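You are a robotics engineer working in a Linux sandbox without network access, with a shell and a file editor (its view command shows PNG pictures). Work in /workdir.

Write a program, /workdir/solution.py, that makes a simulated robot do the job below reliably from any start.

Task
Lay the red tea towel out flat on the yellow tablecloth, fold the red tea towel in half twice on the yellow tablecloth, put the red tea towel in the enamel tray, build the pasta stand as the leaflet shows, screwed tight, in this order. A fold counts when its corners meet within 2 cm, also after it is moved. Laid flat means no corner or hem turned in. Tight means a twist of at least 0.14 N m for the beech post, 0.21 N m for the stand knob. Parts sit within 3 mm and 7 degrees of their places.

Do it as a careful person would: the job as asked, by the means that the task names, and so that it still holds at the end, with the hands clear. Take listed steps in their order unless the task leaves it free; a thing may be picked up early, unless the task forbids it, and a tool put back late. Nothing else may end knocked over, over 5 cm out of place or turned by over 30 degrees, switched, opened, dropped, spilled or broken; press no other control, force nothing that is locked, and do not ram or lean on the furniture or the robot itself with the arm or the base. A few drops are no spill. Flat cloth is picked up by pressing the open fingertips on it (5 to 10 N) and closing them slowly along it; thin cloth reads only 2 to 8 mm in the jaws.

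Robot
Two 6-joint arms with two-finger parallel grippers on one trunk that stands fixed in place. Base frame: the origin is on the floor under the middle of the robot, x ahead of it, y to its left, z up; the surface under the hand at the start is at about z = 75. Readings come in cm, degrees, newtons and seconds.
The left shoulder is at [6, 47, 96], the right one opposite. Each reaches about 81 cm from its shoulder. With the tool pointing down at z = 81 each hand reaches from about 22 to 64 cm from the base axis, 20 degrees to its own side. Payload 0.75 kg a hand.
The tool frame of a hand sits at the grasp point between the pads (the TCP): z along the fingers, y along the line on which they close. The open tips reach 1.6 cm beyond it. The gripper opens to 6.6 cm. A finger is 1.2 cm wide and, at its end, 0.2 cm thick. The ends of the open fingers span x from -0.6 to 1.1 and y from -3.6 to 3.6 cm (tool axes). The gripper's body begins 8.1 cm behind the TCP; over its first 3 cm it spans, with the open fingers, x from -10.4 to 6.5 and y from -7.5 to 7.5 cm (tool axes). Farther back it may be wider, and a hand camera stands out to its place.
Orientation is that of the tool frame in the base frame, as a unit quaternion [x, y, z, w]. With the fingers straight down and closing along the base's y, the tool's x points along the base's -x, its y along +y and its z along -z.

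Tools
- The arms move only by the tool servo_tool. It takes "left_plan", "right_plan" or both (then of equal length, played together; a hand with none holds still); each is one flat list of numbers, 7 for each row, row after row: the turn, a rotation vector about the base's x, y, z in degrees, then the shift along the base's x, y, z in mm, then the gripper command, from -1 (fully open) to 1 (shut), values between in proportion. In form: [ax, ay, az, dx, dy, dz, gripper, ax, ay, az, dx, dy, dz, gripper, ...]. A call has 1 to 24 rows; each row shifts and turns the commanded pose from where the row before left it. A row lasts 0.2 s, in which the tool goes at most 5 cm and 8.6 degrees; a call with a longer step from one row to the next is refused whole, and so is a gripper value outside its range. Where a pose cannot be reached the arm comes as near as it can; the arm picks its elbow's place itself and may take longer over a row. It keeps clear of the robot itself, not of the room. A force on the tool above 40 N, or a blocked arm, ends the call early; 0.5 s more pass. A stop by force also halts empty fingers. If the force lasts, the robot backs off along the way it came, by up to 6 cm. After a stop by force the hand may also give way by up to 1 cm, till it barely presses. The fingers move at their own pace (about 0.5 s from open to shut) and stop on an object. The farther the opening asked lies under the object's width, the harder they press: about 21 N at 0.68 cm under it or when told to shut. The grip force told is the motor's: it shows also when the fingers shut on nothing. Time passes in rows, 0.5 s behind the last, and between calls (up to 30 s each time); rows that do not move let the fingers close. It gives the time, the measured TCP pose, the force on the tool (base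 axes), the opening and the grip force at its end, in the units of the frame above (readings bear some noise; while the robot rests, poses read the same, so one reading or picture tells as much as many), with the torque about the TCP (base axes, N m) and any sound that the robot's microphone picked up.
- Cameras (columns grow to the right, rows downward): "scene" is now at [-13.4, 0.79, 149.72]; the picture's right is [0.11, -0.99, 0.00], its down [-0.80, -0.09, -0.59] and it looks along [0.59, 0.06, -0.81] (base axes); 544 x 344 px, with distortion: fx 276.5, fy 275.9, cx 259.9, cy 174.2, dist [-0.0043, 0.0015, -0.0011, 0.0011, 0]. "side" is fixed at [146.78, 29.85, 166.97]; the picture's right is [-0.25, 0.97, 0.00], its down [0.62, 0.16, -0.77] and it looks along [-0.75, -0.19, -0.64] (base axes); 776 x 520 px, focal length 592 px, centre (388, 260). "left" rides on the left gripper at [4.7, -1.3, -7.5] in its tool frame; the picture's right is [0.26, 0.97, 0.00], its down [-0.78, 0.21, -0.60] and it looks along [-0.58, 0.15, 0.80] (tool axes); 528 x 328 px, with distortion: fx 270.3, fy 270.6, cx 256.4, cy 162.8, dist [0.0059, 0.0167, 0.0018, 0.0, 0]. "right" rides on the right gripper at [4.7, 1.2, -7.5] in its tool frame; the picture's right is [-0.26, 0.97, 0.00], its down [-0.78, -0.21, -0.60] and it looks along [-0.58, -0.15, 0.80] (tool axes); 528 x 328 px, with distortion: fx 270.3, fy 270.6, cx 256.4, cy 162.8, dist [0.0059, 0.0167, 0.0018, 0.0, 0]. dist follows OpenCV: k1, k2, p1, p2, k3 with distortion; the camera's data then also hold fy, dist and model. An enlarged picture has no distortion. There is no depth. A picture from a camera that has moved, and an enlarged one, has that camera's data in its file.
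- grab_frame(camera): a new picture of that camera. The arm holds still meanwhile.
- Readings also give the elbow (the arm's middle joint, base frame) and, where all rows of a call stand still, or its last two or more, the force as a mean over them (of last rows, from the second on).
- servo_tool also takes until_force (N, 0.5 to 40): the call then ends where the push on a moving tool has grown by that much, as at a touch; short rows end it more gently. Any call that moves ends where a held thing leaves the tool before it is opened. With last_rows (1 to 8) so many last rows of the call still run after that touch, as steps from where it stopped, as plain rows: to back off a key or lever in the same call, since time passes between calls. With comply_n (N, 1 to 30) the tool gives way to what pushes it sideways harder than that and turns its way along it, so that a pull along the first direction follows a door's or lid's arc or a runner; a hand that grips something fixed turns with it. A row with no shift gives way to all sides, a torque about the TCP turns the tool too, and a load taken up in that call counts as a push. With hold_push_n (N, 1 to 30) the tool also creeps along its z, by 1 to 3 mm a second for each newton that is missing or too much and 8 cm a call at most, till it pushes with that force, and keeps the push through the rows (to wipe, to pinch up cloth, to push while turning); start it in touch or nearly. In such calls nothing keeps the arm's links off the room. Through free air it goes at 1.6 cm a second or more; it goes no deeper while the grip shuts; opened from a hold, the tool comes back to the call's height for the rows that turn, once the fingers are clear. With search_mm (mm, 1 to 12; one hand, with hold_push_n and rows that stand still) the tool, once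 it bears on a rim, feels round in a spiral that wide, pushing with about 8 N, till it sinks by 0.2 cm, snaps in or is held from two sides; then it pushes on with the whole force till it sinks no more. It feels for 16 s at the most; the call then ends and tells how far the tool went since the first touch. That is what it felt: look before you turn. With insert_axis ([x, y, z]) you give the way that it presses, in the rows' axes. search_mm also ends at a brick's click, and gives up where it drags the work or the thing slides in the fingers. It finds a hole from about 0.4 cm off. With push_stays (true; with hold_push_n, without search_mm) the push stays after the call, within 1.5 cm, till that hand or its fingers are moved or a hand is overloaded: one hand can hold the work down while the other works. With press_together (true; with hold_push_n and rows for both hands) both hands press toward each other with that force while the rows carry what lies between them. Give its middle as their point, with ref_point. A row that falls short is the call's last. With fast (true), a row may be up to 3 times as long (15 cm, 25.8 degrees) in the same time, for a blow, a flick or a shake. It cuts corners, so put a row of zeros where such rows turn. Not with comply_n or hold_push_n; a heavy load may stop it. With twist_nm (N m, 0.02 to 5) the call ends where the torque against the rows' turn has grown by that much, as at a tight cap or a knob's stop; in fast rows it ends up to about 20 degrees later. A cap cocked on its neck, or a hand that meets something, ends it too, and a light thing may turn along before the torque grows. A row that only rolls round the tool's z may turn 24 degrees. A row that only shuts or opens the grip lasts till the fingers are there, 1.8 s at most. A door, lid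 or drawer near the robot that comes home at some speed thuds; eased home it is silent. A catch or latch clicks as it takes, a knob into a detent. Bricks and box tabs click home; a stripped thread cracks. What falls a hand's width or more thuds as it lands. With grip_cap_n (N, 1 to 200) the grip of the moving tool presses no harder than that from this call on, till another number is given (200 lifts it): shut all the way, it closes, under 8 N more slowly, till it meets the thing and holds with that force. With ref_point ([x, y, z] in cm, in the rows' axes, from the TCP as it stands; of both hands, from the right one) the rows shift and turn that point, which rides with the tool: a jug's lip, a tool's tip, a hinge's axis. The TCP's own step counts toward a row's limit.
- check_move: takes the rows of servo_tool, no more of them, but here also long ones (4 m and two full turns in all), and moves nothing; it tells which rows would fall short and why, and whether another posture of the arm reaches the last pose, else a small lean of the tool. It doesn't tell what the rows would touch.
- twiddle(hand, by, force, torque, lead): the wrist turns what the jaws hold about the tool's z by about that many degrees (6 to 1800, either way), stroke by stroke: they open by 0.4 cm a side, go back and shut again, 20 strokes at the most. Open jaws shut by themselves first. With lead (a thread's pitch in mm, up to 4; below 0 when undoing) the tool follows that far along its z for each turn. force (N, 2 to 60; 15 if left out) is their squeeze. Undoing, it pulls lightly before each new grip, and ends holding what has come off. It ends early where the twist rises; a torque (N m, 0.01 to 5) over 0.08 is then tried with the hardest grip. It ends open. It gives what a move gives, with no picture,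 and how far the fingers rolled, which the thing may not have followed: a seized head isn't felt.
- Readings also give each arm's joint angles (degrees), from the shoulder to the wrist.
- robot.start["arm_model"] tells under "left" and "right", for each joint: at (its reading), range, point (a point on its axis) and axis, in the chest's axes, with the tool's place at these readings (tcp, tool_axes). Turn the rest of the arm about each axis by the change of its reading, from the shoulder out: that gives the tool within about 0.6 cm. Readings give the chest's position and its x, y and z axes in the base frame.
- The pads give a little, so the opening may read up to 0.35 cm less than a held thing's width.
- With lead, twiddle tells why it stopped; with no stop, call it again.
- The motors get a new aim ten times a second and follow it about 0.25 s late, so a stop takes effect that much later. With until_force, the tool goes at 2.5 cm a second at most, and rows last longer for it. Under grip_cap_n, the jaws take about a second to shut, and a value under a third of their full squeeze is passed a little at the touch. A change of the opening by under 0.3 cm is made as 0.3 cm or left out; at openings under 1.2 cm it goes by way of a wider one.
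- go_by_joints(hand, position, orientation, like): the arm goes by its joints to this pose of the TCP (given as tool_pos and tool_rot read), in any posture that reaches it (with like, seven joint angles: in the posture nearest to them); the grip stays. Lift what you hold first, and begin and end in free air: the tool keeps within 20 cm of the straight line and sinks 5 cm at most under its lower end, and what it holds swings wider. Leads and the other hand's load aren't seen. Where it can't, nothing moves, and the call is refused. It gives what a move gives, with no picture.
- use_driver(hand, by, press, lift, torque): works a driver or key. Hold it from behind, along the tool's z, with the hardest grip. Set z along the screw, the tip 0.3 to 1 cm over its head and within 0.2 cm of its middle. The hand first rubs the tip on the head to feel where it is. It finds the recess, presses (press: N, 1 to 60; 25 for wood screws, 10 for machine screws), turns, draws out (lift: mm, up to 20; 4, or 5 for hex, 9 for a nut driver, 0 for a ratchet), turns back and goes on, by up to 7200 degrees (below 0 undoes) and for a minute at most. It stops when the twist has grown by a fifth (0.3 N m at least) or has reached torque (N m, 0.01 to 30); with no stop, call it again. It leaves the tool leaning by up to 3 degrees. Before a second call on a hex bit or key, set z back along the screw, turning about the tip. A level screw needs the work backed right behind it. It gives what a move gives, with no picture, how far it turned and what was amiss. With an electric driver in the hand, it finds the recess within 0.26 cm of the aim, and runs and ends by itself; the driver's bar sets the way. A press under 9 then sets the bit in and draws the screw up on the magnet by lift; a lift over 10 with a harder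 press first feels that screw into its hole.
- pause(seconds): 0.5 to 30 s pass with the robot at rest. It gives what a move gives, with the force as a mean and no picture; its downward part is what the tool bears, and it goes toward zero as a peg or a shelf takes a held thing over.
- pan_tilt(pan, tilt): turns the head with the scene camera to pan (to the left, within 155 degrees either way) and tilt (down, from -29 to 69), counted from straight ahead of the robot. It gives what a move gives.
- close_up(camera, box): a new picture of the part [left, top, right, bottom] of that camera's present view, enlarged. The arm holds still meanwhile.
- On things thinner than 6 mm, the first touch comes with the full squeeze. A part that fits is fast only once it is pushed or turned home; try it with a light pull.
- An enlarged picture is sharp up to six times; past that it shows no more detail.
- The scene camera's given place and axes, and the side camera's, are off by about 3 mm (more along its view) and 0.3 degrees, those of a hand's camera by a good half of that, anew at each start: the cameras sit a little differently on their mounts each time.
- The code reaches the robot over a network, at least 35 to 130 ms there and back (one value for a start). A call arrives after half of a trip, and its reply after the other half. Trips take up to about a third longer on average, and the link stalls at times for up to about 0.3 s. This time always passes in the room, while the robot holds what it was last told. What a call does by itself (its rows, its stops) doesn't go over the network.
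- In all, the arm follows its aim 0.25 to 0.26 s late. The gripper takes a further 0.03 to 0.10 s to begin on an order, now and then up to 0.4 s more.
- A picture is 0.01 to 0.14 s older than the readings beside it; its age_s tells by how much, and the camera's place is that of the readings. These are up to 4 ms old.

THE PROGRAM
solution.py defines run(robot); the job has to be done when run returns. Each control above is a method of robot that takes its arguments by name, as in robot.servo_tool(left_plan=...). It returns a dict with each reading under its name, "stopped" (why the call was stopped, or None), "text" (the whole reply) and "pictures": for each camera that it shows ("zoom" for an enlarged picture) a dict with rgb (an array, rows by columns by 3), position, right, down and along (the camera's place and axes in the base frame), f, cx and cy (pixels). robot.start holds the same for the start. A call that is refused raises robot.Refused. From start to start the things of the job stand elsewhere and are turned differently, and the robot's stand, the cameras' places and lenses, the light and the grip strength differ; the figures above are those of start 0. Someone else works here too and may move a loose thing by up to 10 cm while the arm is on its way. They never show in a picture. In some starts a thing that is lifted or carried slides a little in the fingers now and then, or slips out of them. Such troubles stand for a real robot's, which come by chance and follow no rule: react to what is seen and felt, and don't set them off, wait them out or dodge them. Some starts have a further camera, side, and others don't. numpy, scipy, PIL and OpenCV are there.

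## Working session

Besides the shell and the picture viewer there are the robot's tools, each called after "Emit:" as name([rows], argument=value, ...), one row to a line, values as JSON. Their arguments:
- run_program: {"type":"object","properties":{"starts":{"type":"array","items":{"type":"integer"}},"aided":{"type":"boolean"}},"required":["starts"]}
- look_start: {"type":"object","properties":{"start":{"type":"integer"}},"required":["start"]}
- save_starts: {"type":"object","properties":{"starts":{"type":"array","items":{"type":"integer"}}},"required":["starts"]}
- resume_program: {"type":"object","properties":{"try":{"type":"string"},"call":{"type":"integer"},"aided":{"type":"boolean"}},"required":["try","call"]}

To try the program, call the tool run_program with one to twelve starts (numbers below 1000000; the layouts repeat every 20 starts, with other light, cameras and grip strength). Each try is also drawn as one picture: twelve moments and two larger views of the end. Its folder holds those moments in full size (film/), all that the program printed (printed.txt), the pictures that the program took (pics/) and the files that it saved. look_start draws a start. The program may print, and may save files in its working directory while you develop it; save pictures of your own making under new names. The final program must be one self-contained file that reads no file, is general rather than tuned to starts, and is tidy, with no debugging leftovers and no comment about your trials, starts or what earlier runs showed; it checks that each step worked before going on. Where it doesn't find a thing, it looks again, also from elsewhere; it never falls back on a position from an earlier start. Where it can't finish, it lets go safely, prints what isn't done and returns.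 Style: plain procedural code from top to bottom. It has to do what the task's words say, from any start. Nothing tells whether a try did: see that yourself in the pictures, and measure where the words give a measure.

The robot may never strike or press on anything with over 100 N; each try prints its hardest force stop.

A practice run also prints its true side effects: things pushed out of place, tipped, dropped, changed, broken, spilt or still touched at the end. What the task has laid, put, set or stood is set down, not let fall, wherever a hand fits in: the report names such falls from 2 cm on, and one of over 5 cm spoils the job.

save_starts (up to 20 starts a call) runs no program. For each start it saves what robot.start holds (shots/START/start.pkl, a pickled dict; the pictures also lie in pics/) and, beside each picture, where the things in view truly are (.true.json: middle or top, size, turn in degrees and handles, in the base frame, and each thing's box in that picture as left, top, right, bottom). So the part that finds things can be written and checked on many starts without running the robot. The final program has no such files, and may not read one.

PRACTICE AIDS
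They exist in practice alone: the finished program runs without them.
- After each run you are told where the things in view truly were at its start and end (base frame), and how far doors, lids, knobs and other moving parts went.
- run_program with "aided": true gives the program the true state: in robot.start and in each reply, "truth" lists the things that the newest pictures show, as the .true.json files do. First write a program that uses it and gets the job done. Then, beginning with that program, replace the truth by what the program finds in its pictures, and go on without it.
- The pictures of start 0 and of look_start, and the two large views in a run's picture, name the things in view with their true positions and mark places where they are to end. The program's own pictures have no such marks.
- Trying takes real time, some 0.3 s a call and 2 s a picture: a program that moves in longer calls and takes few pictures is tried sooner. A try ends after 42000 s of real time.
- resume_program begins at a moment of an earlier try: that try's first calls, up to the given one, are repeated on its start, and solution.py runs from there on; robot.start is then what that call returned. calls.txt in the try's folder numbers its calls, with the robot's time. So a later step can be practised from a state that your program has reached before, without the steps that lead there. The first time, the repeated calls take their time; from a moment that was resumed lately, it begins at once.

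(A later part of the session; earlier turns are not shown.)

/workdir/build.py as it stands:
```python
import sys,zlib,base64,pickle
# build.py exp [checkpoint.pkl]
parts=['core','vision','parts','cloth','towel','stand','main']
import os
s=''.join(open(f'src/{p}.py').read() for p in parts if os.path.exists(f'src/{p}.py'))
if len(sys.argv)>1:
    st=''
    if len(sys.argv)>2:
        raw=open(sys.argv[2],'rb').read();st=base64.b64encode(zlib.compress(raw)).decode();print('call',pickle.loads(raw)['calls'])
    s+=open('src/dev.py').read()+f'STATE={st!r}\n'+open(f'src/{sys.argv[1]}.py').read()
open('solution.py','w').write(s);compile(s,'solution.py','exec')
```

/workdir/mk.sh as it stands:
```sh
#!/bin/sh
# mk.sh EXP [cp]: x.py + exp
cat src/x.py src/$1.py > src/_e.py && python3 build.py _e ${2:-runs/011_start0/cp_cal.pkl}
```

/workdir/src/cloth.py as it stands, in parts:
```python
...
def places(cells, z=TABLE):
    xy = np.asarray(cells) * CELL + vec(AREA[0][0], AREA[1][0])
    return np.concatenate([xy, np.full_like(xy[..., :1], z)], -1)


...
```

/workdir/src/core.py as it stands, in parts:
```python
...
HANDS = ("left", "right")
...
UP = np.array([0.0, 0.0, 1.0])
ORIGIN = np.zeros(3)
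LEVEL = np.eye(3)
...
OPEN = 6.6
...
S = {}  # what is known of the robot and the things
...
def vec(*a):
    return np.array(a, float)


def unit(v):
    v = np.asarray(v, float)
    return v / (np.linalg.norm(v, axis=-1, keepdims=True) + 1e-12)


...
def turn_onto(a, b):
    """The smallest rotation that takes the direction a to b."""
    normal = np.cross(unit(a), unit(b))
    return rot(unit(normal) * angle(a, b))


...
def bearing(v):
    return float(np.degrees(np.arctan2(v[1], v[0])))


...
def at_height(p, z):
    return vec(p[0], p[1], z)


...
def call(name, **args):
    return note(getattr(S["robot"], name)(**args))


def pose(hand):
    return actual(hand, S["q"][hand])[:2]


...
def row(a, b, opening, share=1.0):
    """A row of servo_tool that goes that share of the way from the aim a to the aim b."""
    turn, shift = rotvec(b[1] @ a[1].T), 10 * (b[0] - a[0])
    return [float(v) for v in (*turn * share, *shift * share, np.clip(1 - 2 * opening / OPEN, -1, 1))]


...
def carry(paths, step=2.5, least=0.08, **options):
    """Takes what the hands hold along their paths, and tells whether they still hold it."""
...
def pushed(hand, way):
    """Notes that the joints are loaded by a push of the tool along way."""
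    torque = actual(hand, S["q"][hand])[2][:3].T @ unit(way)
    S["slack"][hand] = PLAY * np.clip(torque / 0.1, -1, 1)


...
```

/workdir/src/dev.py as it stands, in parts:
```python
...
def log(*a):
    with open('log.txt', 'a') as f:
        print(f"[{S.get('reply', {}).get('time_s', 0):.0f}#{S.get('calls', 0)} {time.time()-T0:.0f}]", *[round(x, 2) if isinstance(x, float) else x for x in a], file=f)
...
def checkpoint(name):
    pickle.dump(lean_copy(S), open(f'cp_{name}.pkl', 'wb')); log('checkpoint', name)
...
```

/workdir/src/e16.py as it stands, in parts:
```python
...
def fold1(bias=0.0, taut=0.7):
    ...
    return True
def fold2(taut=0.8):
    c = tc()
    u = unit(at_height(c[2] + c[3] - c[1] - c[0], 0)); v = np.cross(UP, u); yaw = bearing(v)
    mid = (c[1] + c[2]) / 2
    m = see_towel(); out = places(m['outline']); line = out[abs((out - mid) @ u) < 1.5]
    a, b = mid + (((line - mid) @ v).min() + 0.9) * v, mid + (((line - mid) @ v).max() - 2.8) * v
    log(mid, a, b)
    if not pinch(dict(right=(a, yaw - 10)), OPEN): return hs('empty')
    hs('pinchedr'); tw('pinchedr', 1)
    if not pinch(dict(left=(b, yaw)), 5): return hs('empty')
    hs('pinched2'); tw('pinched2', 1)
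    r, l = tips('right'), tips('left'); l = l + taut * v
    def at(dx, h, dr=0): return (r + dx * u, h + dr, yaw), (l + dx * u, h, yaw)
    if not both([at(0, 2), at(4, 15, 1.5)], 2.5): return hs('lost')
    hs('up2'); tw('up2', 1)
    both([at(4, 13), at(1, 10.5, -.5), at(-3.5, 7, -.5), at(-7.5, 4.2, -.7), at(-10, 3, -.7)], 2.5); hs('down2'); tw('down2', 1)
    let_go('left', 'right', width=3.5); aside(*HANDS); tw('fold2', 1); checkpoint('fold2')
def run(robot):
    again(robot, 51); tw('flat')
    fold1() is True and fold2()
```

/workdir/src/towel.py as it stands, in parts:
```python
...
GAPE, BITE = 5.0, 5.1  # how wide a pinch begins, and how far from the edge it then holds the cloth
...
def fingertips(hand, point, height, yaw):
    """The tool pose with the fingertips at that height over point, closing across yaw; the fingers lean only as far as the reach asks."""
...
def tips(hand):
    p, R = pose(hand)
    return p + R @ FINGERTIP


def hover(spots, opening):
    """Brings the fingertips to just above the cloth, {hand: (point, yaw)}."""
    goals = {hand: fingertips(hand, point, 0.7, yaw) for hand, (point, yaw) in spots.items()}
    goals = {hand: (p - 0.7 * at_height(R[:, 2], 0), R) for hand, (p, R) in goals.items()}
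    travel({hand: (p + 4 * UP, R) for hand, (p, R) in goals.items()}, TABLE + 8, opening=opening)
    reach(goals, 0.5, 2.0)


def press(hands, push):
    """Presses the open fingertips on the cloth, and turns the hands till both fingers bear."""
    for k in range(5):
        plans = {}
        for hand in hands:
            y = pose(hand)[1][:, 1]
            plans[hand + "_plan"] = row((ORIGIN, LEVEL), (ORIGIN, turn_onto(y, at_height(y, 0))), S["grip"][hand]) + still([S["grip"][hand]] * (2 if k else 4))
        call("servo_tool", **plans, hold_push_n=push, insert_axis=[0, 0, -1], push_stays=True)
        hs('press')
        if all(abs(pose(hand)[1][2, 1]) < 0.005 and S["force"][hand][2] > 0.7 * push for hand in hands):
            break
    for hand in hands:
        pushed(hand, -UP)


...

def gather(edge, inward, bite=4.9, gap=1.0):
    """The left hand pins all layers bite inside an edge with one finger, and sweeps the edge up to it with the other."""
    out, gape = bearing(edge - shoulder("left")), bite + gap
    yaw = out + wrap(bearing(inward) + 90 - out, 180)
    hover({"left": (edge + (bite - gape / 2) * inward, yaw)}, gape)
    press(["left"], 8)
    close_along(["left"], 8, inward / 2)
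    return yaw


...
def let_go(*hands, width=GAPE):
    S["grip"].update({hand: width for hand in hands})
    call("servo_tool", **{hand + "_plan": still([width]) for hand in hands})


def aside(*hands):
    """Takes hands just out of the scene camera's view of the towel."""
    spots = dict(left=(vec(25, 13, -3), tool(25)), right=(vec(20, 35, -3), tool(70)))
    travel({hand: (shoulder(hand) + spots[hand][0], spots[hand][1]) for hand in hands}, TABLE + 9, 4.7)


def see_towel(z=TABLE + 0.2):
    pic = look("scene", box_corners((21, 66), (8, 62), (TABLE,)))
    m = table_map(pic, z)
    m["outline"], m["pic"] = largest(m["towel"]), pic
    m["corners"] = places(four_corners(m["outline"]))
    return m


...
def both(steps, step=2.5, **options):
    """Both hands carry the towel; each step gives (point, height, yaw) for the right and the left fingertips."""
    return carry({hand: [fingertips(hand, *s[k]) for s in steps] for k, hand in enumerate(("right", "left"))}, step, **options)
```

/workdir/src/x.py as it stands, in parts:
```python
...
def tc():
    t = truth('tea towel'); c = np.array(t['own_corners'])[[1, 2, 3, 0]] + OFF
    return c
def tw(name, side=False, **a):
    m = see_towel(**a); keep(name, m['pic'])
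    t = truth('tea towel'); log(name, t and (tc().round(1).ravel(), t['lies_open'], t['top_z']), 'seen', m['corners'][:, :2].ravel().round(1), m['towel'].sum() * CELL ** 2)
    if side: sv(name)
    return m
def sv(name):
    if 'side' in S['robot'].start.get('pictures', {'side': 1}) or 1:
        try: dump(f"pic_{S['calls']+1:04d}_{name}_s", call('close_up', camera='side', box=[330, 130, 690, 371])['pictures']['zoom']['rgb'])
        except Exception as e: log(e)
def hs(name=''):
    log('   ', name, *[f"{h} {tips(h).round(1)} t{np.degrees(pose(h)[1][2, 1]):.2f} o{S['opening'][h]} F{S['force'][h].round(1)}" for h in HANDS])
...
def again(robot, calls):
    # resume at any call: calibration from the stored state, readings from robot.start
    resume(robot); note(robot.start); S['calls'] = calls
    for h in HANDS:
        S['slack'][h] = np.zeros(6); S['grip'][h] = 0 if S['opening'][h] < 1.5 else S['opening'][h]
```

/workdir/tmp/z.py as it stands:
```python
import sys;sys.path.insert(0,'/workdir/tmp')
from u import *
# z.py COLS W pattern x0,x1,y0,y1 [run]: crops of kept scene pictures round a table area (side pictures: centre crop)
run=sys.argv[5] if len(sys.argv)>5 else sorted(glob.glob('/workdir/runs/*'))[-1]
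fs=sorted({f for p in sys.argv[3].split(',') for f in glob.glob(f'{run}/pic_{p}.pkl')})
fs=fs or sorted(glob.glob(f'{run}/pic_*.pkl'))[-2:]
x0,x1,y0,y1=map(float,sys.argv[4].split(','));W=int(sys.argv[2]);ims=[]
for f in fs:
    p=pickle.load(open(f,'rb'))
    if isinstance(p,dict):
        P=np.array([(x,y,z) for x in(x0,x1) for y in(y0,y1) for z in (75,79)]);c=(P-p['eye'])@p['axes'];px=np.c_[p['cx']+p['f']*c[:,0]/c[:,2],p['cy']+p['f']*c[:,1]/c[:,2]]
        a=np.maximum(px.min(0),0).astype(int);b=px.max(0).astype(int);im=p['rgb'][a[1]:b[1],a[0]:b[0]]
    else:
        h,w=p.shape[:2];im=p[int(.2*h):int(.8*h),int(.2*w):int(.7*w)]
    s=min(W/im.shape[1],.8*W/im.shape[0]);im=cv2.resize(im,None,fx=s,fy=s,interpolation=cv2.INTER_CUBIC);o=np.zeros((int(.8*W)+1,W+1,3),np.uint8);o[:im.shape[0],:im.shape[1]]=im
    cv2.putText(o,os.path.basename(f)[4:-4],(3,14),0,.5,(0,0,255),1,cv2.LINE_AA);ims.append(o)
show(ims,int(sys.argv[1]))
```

```bash
cd /workdir
python3 - <<'E'
import re
s=open('src/towel.py').read()
a=s.index('def press(');b=s.index('def gather(')
s=s[:a]+'''def bear(hands, push, openings, drift=ORIGIN, level=False, stays=True):
    """The fingertips keep up a push on the cloth while they go through the openings; the hands go along by drift for each cm that they shut."""
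    plans = {}
    for hand in hands:
        y, steps = pose(hand)[1][:, 1], [S["grip"][hand], *openings]
        plans[hand + "_plan"] = sum((row((ORIGIN, LEVEL), ((a - b) * drift, turn_onto(y, at_height(y, 0)) if level and k == 0 else LEVEL), b)
                                     for k, (a, b) in enumerate(zip(steps, steps[1:]))), [])
    stopped = call("servo_tool", **plans, hold_push_n=push, insert_axis=[0, 0, -1], push_stays=stays)["stopped"]
    hs('bear')
    for hand in hands:
        S["grip"][hand] = openings[-1]
        pushed(hand, -UP)
    return not stopped


def press(hands, push):
    """Presses the open fingertips on the cloth, and turns the hands till both fingers bear."""
    gape = S["grip"][list(hands)[0]]
    for k in range(5):
        bear(hands, push, [gape] * (3 if k else 5), level=True)
        if all(abs(pose(hand)[1][2, 1]) < 0.0035 and S["force"][hand][2] > 0.7 * push for hand in hands):
            break


def close_along(hands, push, drift=ORIGIN):
    """Shuts the pressed fingers: under a hard push till the cloth has buckled, then under a light one."""
    gape = S["grip"][list(hands)[0]]
    bear(hands, push, list(gape - vec(0.6, 1.2, 2)), drift)
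    for _ in range(3):
        if bear(hands, 6, [1.5, 0, 0], drift, stays=False):
            break
    return min(S["opening"][hand] for hand in hands) > 0.08


def pinch(spots, gape=GAPE, push=16):
    """Pinches up the cloth, {hand: (point, yaw)}, and tells whether each hand has some."""
    hover(spots, gape)
    press(spots, push)
    return close_along(spots, push)


'''+s[b:]
open('src/towel.py','w').write(s)
s=open('src/e16.py').read()
a=s.index('def fold2(')
s=s[:a]+'''def fold2(taut=0.8):
    c = tc()
    u = unit(at_height(c[2] + c[3] - c[1] - c[0], 0)); v = np.cross(UP, u); yaw = bearing(v)
    mid = c.mean(0)
    m = see_towel(); out = places(m['outline']); line = out[abs((out - mid) @ u) < 1.5]
    a, b = mid + (((line - mid) @ v).min() + 1.2) * v, mid + (((line - mid) @ v).max() - 2.3) * v
    log(mid, a, b)
    if not pinch(dict(right=(a, yaw - 10)), OPEN): return hs('empty')
    hs('pinchedr'); sv('pinchedr')
    r = tips('right')
    for h, d in ((5, 0.6), (9, 2.4)):
        if not carry({'right': [fingertips('right', r + d * v, h, yaw)]}): return hs('lost')
        hs('fin'); tw('fin', 1)
    checkpoint('fin')
    hover(dict(left=(b, yaw)), OPEN); sv('hover'); bear(['left'], 5, [OPEN] * 4); bear(['left'], 5, [4, 1.5, 0, 0], stays=False)
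    hs('pinched2'); tw('pinched2', 1)
    l = tips('left') + taut * v
    def at(dx, h, dr=0): return (r + dx * u, h + dr, yaw), (l + dx * u, h, yaw)
    if not both([((r + 2 * v, 9, yaw), (l, 2, yaw)), at(0, 10), at(0, 15, 0.5)], 2.5): return hs('lost')
    hs('up2'); tw('up2', 1)
    both([at(9, 15, 0.5)], 2); call('pause', seconds=0.6)
    both([at(3, 13), at(-3, 8.5, -.5), at(-8, 4.5, -.7), at(-10, 3, -.7)], 14, fast=True); hs('down2'); tw('down2', 1)
    let_go('left', 'right', width=3.5); aside(*HANDS); tw('fold2', 1); checkpoint('fold2')
def run(robot):
    again(robot, 51); log('wall', time.time()); tw('flat')
    fold1() is True and fold2()
    log('wall', time.time())
'''
open('src/e18.py','w').write(s)
E
./mk.sh e18 runs/019_start0/cp_laid.pkl
```

```text
call 39
```

Emit:
resume_program(try="022_start0", call=51, aided=true)

```text
start 0: the program ran to its end; ended at 191 s after 65 calls; force stops 0; side effects: towel tray was pushed out of place; picture: runs/032_start0/film.png
truly, at the start (base frame, cm): red tea towel middle [46.5, 27.4, 76.0], its own corners [[29.7, 34.5, 75.1], [28.4, 21.3, 75.1], [63.8, 21.8, 75.1], [61.5, 36.3, 75.1]], 51% lying open; yellow tablecloth top [58.6, 16.1, 75.0], turned -90.0 degrees; towel tray top [39.6, 48.6, 75.4], turned -75.0 degrees; marble foot middle [50.1, 3.1, 77.6], turned -90.0 degrees; walnut hub middle [34.6, 5.1, 77.0], turned -90.0 degrees; brass washer middle [49.1, -12.9, 76.9], turned -90.0 degrees; drying rod middle [36.1, -2.4, 77.1], turned -90.0 degrees; drying rod middle [36.1, -6.2, 77.1], turned -90.0 degrees; drying rod middle [36.1, -10.0, 77.1], turned -90.0 degrees; drying rod middle [36.1, -13.8, 77.1], turned -90.0 degrees; drying rod middle [36.1, -17.6, 77.1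], turned -90.0 degrees; drying rod middle [36.1, -21.4, 77.1], turned -90.0 degrees; drying rod middle [36.1, -25.2, 77.1], turned -90.0 degrees; drying rod middle [36.1, -29.0, 77.1], turned -90.0 degrees; beech post middle [55.6, -17.8, 77.7], turned 0.0 degrees; stand knob middle [49.1, -20.9, 77.4], turned -90.0 degrees
truly, at the end (base frame, cm): red tea towel middle [31.3, 22.6, 75.7], its own corners [[37.1, 32.2, 75.8], [32.6, 33.3, 76.3], [37.9, 31.9, 75.1], [39.2, 29.0, 75.2]], 29% lying open; yellow tablecloth top [58.6, 16.1, 75.0], turned -90.0 degrees; towel tray top [40.0, 62.4, 75.4], turned -90.0 degrees; marble foot middle [50.1, 3.2, 77.6], turned -90.0 degrees; walnut hub middle [34.6, 5.2, 77.0], turned -90.0 degrees; brass washer middle [49.1, -12.8, 76.9], turned -90.0 degrees; drying rod middle [36.1, -2.3, 77.1], turned -90.0 degrees; drying rod middle [36.1, -6.1, 77.1], turned -90.0 degrees; drying rod middle [36.1, -9.9, 77.1], turned -90.0 degrees; drying rod middle [36.1, -13.7, 77.1], turned -90.0 degrees; drying rod middle [36.1, -17.5, 77.1], turned -90.0 degrees; drying rod middle [36.1, -21.3, 77.1], turned -90.0 degrees; drying rod middle [36.1, -25.1, 77.1], turned -90.0 degrees; drying rod middle [36.1, -28.9, 77.1], turned -90.0 degrees; beech post middle [55.6, -17.7, 77.7], turned 0.0 degrees; stand knob middle [49.1, -20.8, 77.4], turned -90.0 degrees
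```

Emit:
resume_program(try="022_start0", call=51, aided=true)

```text
start 0: the program ran to its end; ended at 186 s after 61 calls; force stops 0; side effects: towel tray was pushed out of place; picture: runs/033_start0/film.png
truly, at the start (base frame, cm): red tea towel middle [46.5, 27.4, 76.0], its own corners [[29.7, 34.5, 75.1], [28.4, 21.3, 75.1], [63.8, 21.8, 75.1], [61.5, 36.3, 75.1]], 51% lying open; yellow tablecloth top [58.6, 16.1, 75.0], turned -90.0 degrees; towel tray top [39.6, 48.6, 75.4], turned -75.0 degrees; marble foot middle [50.1, 3.1, 77.6], turned -90.0 degrees; walnut hub middle [34.6, 5.1, 77.0], turned -90.0 degrees; brass washer middle [49.1, -12.9, 76.9], turned -90.0 degrees; drying rod middle [36.1, -2.4, 77.1], turned -90.0 degrees; drying rod middle [36.1, -6.2, 77.1], turned -90.0 degrees; drying rod middle [36.1, -10.0, 77.1], turned -90.0 degrees; drying rod middle [36.1, -13.8, 77.1], turned -90.0 degrees; drying rod middle [36.1, -17.6, 77.1], turned -90.0 degrees; drying rod middle [36.1, -21.4, 77.1], turned -90.0 degrees; drying rod middle [36.1, -25.2, 77.1], turned -90.0 degrees; drying rod middle [36.1, -29.0, 77.1], turned -90.0 degrees; beech post middle [55.6, -17.8, 77.7], turned 0.0 degrees; stand knob middle [49.1, -20.9, 77.4], turned -90.0 degrees
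truly, at the end (base frame, cm): red tea towel middle [28.8, 21.6, 76.5], its own corners [[35.9, 32.2, 75.7], [31.2, 28.2, 75.1], [37.1, 25.1, 75.1], [36.3, 29.5, 75.1]], 26% lying open; yellow tablecloth top [58.6, 16.1, 75.0], turned -90.0 degrees; towel tray top [40.0, 62.4, 75.4], turned -90.0 degrees; marble foot middle [49.7, 3.2, 77.6], turned -88.0 degrees; walnut hub middle [34.6, 5.2, 77.0], turned -90.0 degrees; brass washer middle [49.1, -12.8, 76.9], turned -90.0 degrees; drying rod middle [36.1, -2.4, 77.1], turned -90.0 degrees; drying rod middle [36.1, -6.2, 77.1], turned -90.0 degrees; drying rod middle [36.1, -10.0, 77.1], turned -90.0 degrees; drying rod middle [36.1, -13.8, 77.1], turned -90.0 degrees; drying rod middle [36.1, -17.6, 77.1], turned -90.0 degrees; drying rod middle [36.1, -21.4, 77.1], turned -90.0 degrees; drying rod middle [36.1, -25.2, 77.1], turned -90.0 degrees; drying rod middle [36.1, -29.0, 77.1], turned -90.0 degrees; beech post middle [55.6, -17.7, 77.7], turned 0.0 degrees; stand knob middle [49.1, -20.8, 77.4], turned -90.0 degrees
```

```bash
cd /workdir; for r in 032 033; do cut -c1-200 runs/${r}_start0/log.txt; echo; done; python3 tmp/z.py 4 380 '*_s' 0,0,0,0 runs/032_start0; cp tmp/m.png tmp/a.png;  python3 tmp/z.py 4 380 '*_s' 0,0,0,0 runs/033_start0
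```

```text
[100#51 0] wall 1798965707.75
[100#52 1] flat (array([24.2, 13.8, 75.1, 61.9, 12.8, 75.1, 61.4, 40.8, 75.1, 24.6, 41.4, 75.9]), 1.0, 76.5) seen [61.  40.8 25.2 40.8 24.6 14.  61.6 13. ] 1010.04
[100#53 1] [43.01 14.75 75.1 ] [42.59 38.65 75.1 ]
[110#58 29]     bear left [43.3 38.3 75.2] t-2.29 o6.59 F[-2.8  1.6 18.4] right [43.1 14.5 75.7] t-0.41 o6.44 F[-11.2 -13.9  16.2]
[111#59 35]     bear left [43.  38.3 75.1] t-0.29 o6.55 F[-3.6  1.7  8.6] right [43.2 14.6 75.8] t-0.35 o6.44 F[-10.5 -12.8  17.7]
[112#60 42]     bear left [43.1 38.3 75.1] t-0.18 o6.55 F[-10.    3.2  19. ] right [43.3 14.7 75.8] t-0.22 o6.41 F[-13.1 -14.8  18. ]
[113#61 50]     bear left [43.1 38.3 75.1] t-0.09 o6.55 F[-8.6  3.2 18.2] right [43.3 14.7 75.8] t-0.17 o6.41 F[-13.2 -15.3  18.6]
[116#62 63]     bear left [43.3 38.2 75.1] t-0.26 o4.46 F[-4.5  1.9 18.7] right [44.1 14.6 75.8] t-0.80 o4.5 F[-5.9 -9.2 18.5]
[117#63 73]   stopped: servo_tool stopped in row 1 (right hand): the held thing left the tool; the commanded pose is now the measured one
[117#63 73]     bear left [43.  38.2 75.2] t0.61 o1.51 F[ 1.2 -0.1  5.2] right [44.6 14.2 75.8] t-1.50 o1.37 F[1.8 1.1 0.4]
[120#64 83]     bear left [43.3 38.1 75.2] t-0.18 o0.32 F[-1.7  0.4  6.9] right [44.8 14.6 75.8] t-1.94 o0.25 F[-4.  -4.7  4.9]
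[120#64 83]     pinched left [43.3 38.1 75.2] t-0.18 o0.32 F[-1.7  0.4  6.9] right [44.8 14.6 75.8] t-1.94 o0.25 F[-4.  -4.7  4.9]
[120#65 84] pinched (array([28.2, 13.4, 75.1, 61.7, 15.2, 75.1, 55.9, 42.4, 75.1, 27.9, 41.4, 75.6]), 0.83, 77.9) seen [28.4 13.6 61.  16.6 55.8 41.6 28.2 41.2] 803.84
[123#66 96]     up left [44.1 38.7 95.6] t-0.42 o0.32 F[-0.3  0.4 -4.4] right [45.  15.1 95.6] t-23.78 o0.25 F[-0.4 -1.1 -3.6]
[123#67 97] up (array([45.4, 15.6, 78.6, 45.5, 15.8, 78.2, 45. , 42.2, 81.2, 44.3, 43. , 80.6]), 0.11, 97.2) seen [48.2 16.8 67.4 21.6 66.4 55.6 48.8 45.4] 669.0
[129#70 119]     turned left [49.5 34.3 95.5] t10.57 o0.29 F[ 4.9 -1.9  0.1] right [25.6 30.5 95.4] t50.90 o0.25 F[5.4 8.6 0.3]
[129#71 120] turned (array([25.4, 31.8, 80.3, 27. , 32.6, 77.9, 52. , 33. , 80.7, 52.6, 34.8, 80.6]), 0.12, 97.2) seen [29.2 33.2 69.2 45.6 70.  48.6 38.2 43.6] 127.44
[131#73 129]     down left [49.2 15.6 77.7] t12.39 o0.29 F[-9.6  7.2  1. ] right [25.  14.4 78.2] t25.70 o0.22 F[ -2.1 -10.1   0.8]
[131#74 130] down (array([24.1, 30. , 75.1, 24.8, 29.6, 75.1, 52.8, 28.8, 75.1, 51.7, 30.8, 75.8]), 0.45, 79.5) seen [25.2 15.  50.2 15.8 51.8 30.6 24.6 29.8] 375.96
[137#78 147] fold1 (array([24.4, 29.8, 75.2, 25. , 29.4, 75.1, 52.9, 28.8, 75.1, 51.9, 30.8, 75.8]), 0.51, 78.7) seen [25.4 11.4 53.4 15.6 52.  30.8 24.8 29.6] 495.32
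[137#79 147] checkpoint fold1
[137#80 148] [38.55 29.75 75.3 ] [38.67 12.81 75.3 ] [38.56 27.91 75.3 ]
[144#84 172]     bear left [31.4 59.2 92.7] t-0.73 o2.99 F[5.  2.  0.2] right [38.6 13.2 75.5] t0.48 o6.59 F[-5.1 -9.1 13.2]
[146#85 176]     bear left [31.4 59.2 92.7] t-0.73 o2.99 F[5.4 1.9 0.3] right [38.7 13.2 75.5] t0.40 o6.59 F[ -6.2 -11.1  17.1]
[147#86 181]     bear left [31.4 59.2 92.7] t-0.73 o2.99 F[5.4 2.5 0.8] right [38.8 13.5 75.6] t-0.37 o6.59 F[ 0.8 -0.3 15.9]
[148#87 185]     bear left [31.4 59.2 92.7] t-0.73 o2.99 F[5.1 2.2 0.5] right [38.8 13.5 75.5] t0.16 o6.59 F[-4.9 -9.1 17.1]
[150#88 194]     bear left [31.4 59.2 92.7] t-0.73 o2.99 F[5.  2.2 0.3] right [38.7 13.7 75.6] t0.22 o4.64 F[-2.  -1.6 16.2]
[152#89 201]   stopped: servo_tool stopped in row 1 (right hand): the held thing left the tool; the commanded pose is now the measured one
[152#89 201]     bear left [31.4 59.3 92.7] t-0.72 o2.99 F[1.6 0.7 0.1] right [37.9 13.9 75.6] t0.56 o1.33 F[0.8 1.9 3.6]
[158#90 226]     bear left [31.4 59.3 92.7] t-0.72 o2.99 F[1.4 0.8 0.9] right [38.3 14.5 75.6] t-0.19 o0.29 F[-3.5 -6.   7.3]
[158#90 226]     pinchedr left [31.4 59.3 92.7] t-0.72 o2.99 F[1.4 0.8 0.9] right [38.3 14.5 75.6] t-0.19 o0.29 F[-3.5 -6.   7.3]
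[160#92 235]     fin left [31.4 59.3 92.7] t-0.72 o2.99 F[1.2 0.5 0.7] right [38.2 14.8 78.4] t-14.39 o0.29 F[-0.4 -1.9 -3.5]
[160#93 236] fin (array([24.5, 28.8, 75.2, 25.1, 28.6, 75.1, 52.9, 28.2, 75.1, 52.2, 30.2, 75.7]), 0.44, 80.6) seen [52.2 30.2 25.  28.6 29.2 11.  46.  16.6] 349.84
[161#95 245]     fin left [31.4 59.3 92.7] t-0.72 o2.99 F[1.4 1.1 1.2] right [38.5 17.  83.6] t-16.80 o0.29 F[ 0.1 -1.1 -2.3]
[161#96 246] fin (array([25.1, 27.8, 75.2, 25.8, 27.8, 75.1, 52.3, 26. , 75.1, 52. , 28. , 75.7]), 0.35, 85.7) seen [52.  28.  25.8 27.8 34.8 12.  51.  19.6] 298.36
[161#97 248] checkpoint fin
[169#101 278]     bear left [38.5 27.9 75.2] t0.56 o6.55 F[ 0.3 -0.1  6.7] right [38.4 17.  83.7] t-16.87 o0.29 F[-0.1 -0.5 -3.1]
[176#102 321]     bear left [38.5 28.  75.2] t0.30 o0.58 F[ 0.9 -0.5  7.8] right [38.4 17.  83.7] t-16.87 o0.29 F[ 0.  -0.3 -3.3]
[176#102 321]     pinched2 left [38.5 28.  75.2] t0.30 o0.58 F[ 0.9 -0.5  7.8] right [38.4 17.  83.7] t-16.87 o0.29 F[ 0.  -0.3 -3.3]
[176#103 323] pinched2 (array([27.6, 29. , 75.1, 26.9, 28.2, 75.2, 50.3, 27.2, 75.1, 49.2, 29.6, 75.5]), 0.31, 85.7) seen [49.6 19.8 49.  29.4 27.  28.2 35.2 12.2] 237.76
[179#105 339]     up2 left [38.8 28.7 89.6] t0.27 o0.36 F[ 0.4 -0.2 -3.8] right [38.7 15.2 91.2] t-16.32 o0.29 F[ 1.8  6.1 -1.7]
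[179#106 340] up2 (array([38.5, 32. , 79.9, 38.6, 30.8, 77.4, 42.5, 28.4, 77.8, 41.3, 31.2, 79.5]), 0.13, 93.4) seen [40.6 31.8 41.2 15.4 58.2 21.8 50.4 38.8] 244.72
[185#110 369]     down2 left [28.6 28.5 79.1] t-0.74 o0.36 F[ 1.3 -0.8  1.5] right [28.2 14.2 78.4] t-7.56 o0.22 F[ 0.1 -0.6  1.3]
[185#111 370] down2 (array([32.7, 33.6, 76.2, 38.3, 32.2, 75.1, 39.7, 29.2, 75.2, 37.3, 32.4, 75.6]), 0.23, 82.0) seen [38.8 30.  27.8 32.  29.4 17.6 35.8 18.2] 90.76
[190#115 388] fold2 (array([33. , 33.6, 76.3, 38.3, 32.2, 75.1, 39.6, 29.2, 75.2, 37.5, 32.4, 75.8]), 0.29, 79.4) seen [40.2 15.6 37.8 32.4 23.4 31.4 27.4 13.4] 267.6
[190#116 388] checkpoint fold2
[190#116 388] wall 1798966096.17

[100#51 0] wall 1798966134.37
[100#52 1] flat (array([24.2, 13.8, 75.1, 61.9, 12.8, 75.1, 61.4, 40.8, 75.1, 24.6, 41.4, 75.9]), 1.0, 76.5) seen [61.  40.8 25.2 40.8 24.6 14.  61.6 13. ] 1010.04
[100#53 1] [43.01 14.75 75.1 ] [42.59 38.65 75.1 ]
[110#58 33]     bear left [43.  38.4 75.1] t-1.69 o6.59 F[-1.9  1.  17.6] right [43.1 14.5 75.7] t-0.35 o6.44 F[-11.5 -14.1  16.7]
[111#59 40]     bear left [42.9 38.4 75.1] t-0.70 o6.59 F[-5.2  2.3 10.5] right [43.2 14.6 75.8] t-0.24 o6.44 F[-10.1 -12.4  16.7]
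[112#60 46]     bear left [43.  38.4 75.1] t-0.11 o6.52 F[-8.7  2.8 17.1] right [43.2 14.6 75.8] t-0.33 o6.44 F[-10.2 -12.2  17.8]
[113#61 54]     bear left [43.  38.4 75.1] t-0.09 o6.52 F[-8.4  3.1 18.2] right [43.3 14.7 75.8] t-0.21 o6.41 F[-13.8 -16.1  18.6]
[114#62 61]     bear left [43.  38.4 75.1] t-0.10 o6.52 F[-8.1  3.2 18. ] right [43.3 14.7 75.8] t0.33 o6.41 F[-13.6 -16.   18.7]
[116#63 74]     bear left [43.3 38.3 75.1] t-0.32 o4.46 F[-3.9  2.1 17.6] right [44.  14.6 75.9] t0.06 o4.61 F[-4.6 -7.8 16.6]
[123#64 113]     bear left [43.  38.3 75.2] t0.40 o1.15 F[0.2 0.2 8.2] right [44.6 14.1 75.8] t-0.95 o0.65 F[13.4 10.4  9.3]
[123#64 113]     pinched left [43.  38.3 75.2] t0.40 o1.15 F[0.2 0.2 8.2] right [44.6 14.1 75.8] t-0.95 o0.65 F[13.4 10.4  9.3]
[123#65 115] pinched (array([27.8, 13.2, 75.1, 61.9, 15. , 75.1, 55.9, 42.4, 75.1, 27.7, 41. , 75.6]), 0.87, 77.4) seen [27.8 40.6 28.4 13.2 61.2 16.6 55.8 41.8] 820.8
[126#66 137]     up left [43.8 38.9 95.7] t0.03 o0.29 F[ 1.  -1.6 -3.1] right [43.3 14.5 94.4] t-21.38 o0.22 F[-0.8 -1.6 -3.4]
[126#67 138] up (array([45.4, 16. , 77.8, 44. , 13.4, 77.3, 45.6, 40.4, 77.8, 44.5, 43.4, 80.9]), 0.11, 97.4) seen [47.  14.  65.8 26.  65.8 55.4 49.6 46.4] 618.36
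[132#70 169]     turned left [50.1 34.4 95.3] t10.33 o0.25 F[ 4.3 -2.1  0.7] right [25.8 30.5 95.2] t50.77 o0.22 F[5.5 9.2 0.7]
[132#71 170] turned (array([25.7, 31.6, 79.9, 24.1, 31.6, 77.6, 51.1, 33.6, 77.2, 53. , 34.4, 80.3]), 0.1, 96.9) seen [38.  40.2 48.  41.4 52.  44.4 39.  43.2] 31.2
[134#73 180]     down left [49.7 15.6 77.8] t12.41 o0.25 F[-12.    6.7   1.4] right [24.9 14.4 78.2] t26.29 o0.22 F[ 0.2 -9.6  1.2]
[134#74 181] down (array([24.2, 29.4, 75.3, 22. , 30. , 75.2, 50. , 32.2, 75.1, 52.1, 30.2, 75.7]), 0.52, 79.8) seen [49.6 32.  22.4 29.8 23.8 15.  52.  16.8] 426.64
[141#78 201] fold1 (array([24.2, 29.2, 75.3, 22. , 29.8, 75.2, 49.9, 32.2, 75.1, 52. , 30. , 75.7]), 0.55, 76.9) seen [24.  11.8 52.2 13.6 49.6 32.  22.2 29.8] 545.36
[141#79 202] checkpoint fold1
[141#80 202] [37.02 30.3  75.33] [37.95 14.12 75.33] [37.06 29.68 75.33]
[147#83 221]     bear left [31.3 59.  92.8] t-0.94 o3.02 F[5.4 2.1 0.4] right [38.5 14.5 75.6] t-0.11 o6.59 F[ -6.4 -10.   11.2]
[150#84 233]     bear left [31.3 59.  92.8] t-0.94 o3.02 F[5.  2.  0.3] right [38.4 15.1 75.6] t-0.29 o4.43 F[-4.7 -7.  15.4]
[152#85 242]     bear left [31.3 59.  92.8] t-0.94 o3.02 F[5.3 1.9 0.4] right [38.1 15.1 75.7] t-0.55 o0.32 F[ 3.9  9.3 10.2]
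[152#85 242]     pinchedr left [31.3 59.  92.8] t-0.94 o3.02 F[5.3 1.9 0.4] right [38.1 15.1 75.7] t-0.55 o0.32 F[ 3.9  9.3 10.2]
[153#87 252]     fin left [31.3 59.  92.8] t-0.94 o3.02 F[3.9 2.  0.2] right [38.2 14.7 78. ] t-16.57 o0.29 F[ 0.5  2.6 -3.7]
[153#88 253] fin (array([24.3, 25.6, 75.3, 22.4, 25.4, 75.2, 49.2, 31.6, 75.1, 51.4, 28.8, 75.7]), 0.46, 79.7) seen [49.  31.4 22.4 25.2 29.6  9.8 51.  25.2] 362.36
[155#90 261]     fin left [31.3 59.  92.8] t-0.94 o3.02 F[5.2 2.1 0.6] right [38.  17.5 83.6] t-18.89 o0.29 F[-0.2 -0.7 -3.2]
[155#91 262] fin (array([25. , 24.4, 75.3, 23.2, 23.6, 75.2, 48.8, 30.6, 75.1, 50.4, 27.2, 75.7]), 0.37, 85.2) seen [33.  10.2 49.8 27.2 37.6 32.2 23.2 23.4] 321.68
[155#92 263] checkpoint fin
[164#97 294]     bear left [37.4 29.5 75.4] t-0.75 o6.59 F[ 2.3 -1.8 -1.2] right [38.  17.6 83.7] t-18.90 o0.29 F[-0.1 -1.  -3.2]
[170#98 325]     bear left [37.7 29.3 75.2] t-1.37 o0.54 F[-0.4 -0.3  7.7] right [38.  17.6 83.7] t-18.90 o0.29 F[-0.4 -0.9 -3.2]
[170#98 325]     pinched2 left [37.7 29.3 75.2] t-1.37 o0.54 F[-0.4 -0.3  7.7] right [38.  17.6 83.7] t-18.90 o0.29 F[-0.4 -0.9 -3.2]
[170#99 327] pinched2 (array([27. , 25.8, 75.3, 24.9, 24.8, 75.2, 48.1, 29. , 75.1, 47.9, 29. , 75.7]), 0.32, 85.3) seen [25.  24.6 33.2 10.2 47.  22.8 45.8 29.6] 247.52
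[173#101 343]     up2 left [38.  29.9 89.9] t0.08 o0.36 F[ 0.1 -1.2 -4.8] right [38.4 15.9 91.1] t-18.19 o0.29 F[-0.8 -0.4 -4.2]
[173#102 344] up2 (array([36.5, 28.4, 79.8, 36.8, 27.6, 77. , 39.8, 28.4, 79.6, 40.9, 31.4, 80.2]), 0.13, 93.2) seen [48.6 39.6 38.4 29.2 39.  12.8 56.2 25.8] 257.8
[179#106 376]     down2 left [27.6 29.4 78.8] t-0.17 o0.36 F[ 1.3 -5.8 -1. ] right [28.1 14.5 78.7] t-8.40 o0.29 F[0.6 7.1 3. ]
[179#107 377] down2 (array([31.7, 28.4, 75.1, 37.4, 25.6, 75.1, 36.5, 29.6, 75.1, 36. , 32.2, 75.5]), 0.23, 81.5) seen [36.4 31.  28.2 30.  25.2 15.8 35.8 19. ] 125.56
[185#111 399] fold2 (array([31.6, 28.4, 75.1, 37.5, 25.4, 75.1, 36.7, 29.8, 75.1, 36.3, 32.4, 75.7]), 0.26, 80.1) seen [38.  16.6 36.4 32.2 26.8 32.2 24.2 12.8] 239.8
[185#112 400] checkpoint fold2
[185#112 400] wall 1798966534.07
```

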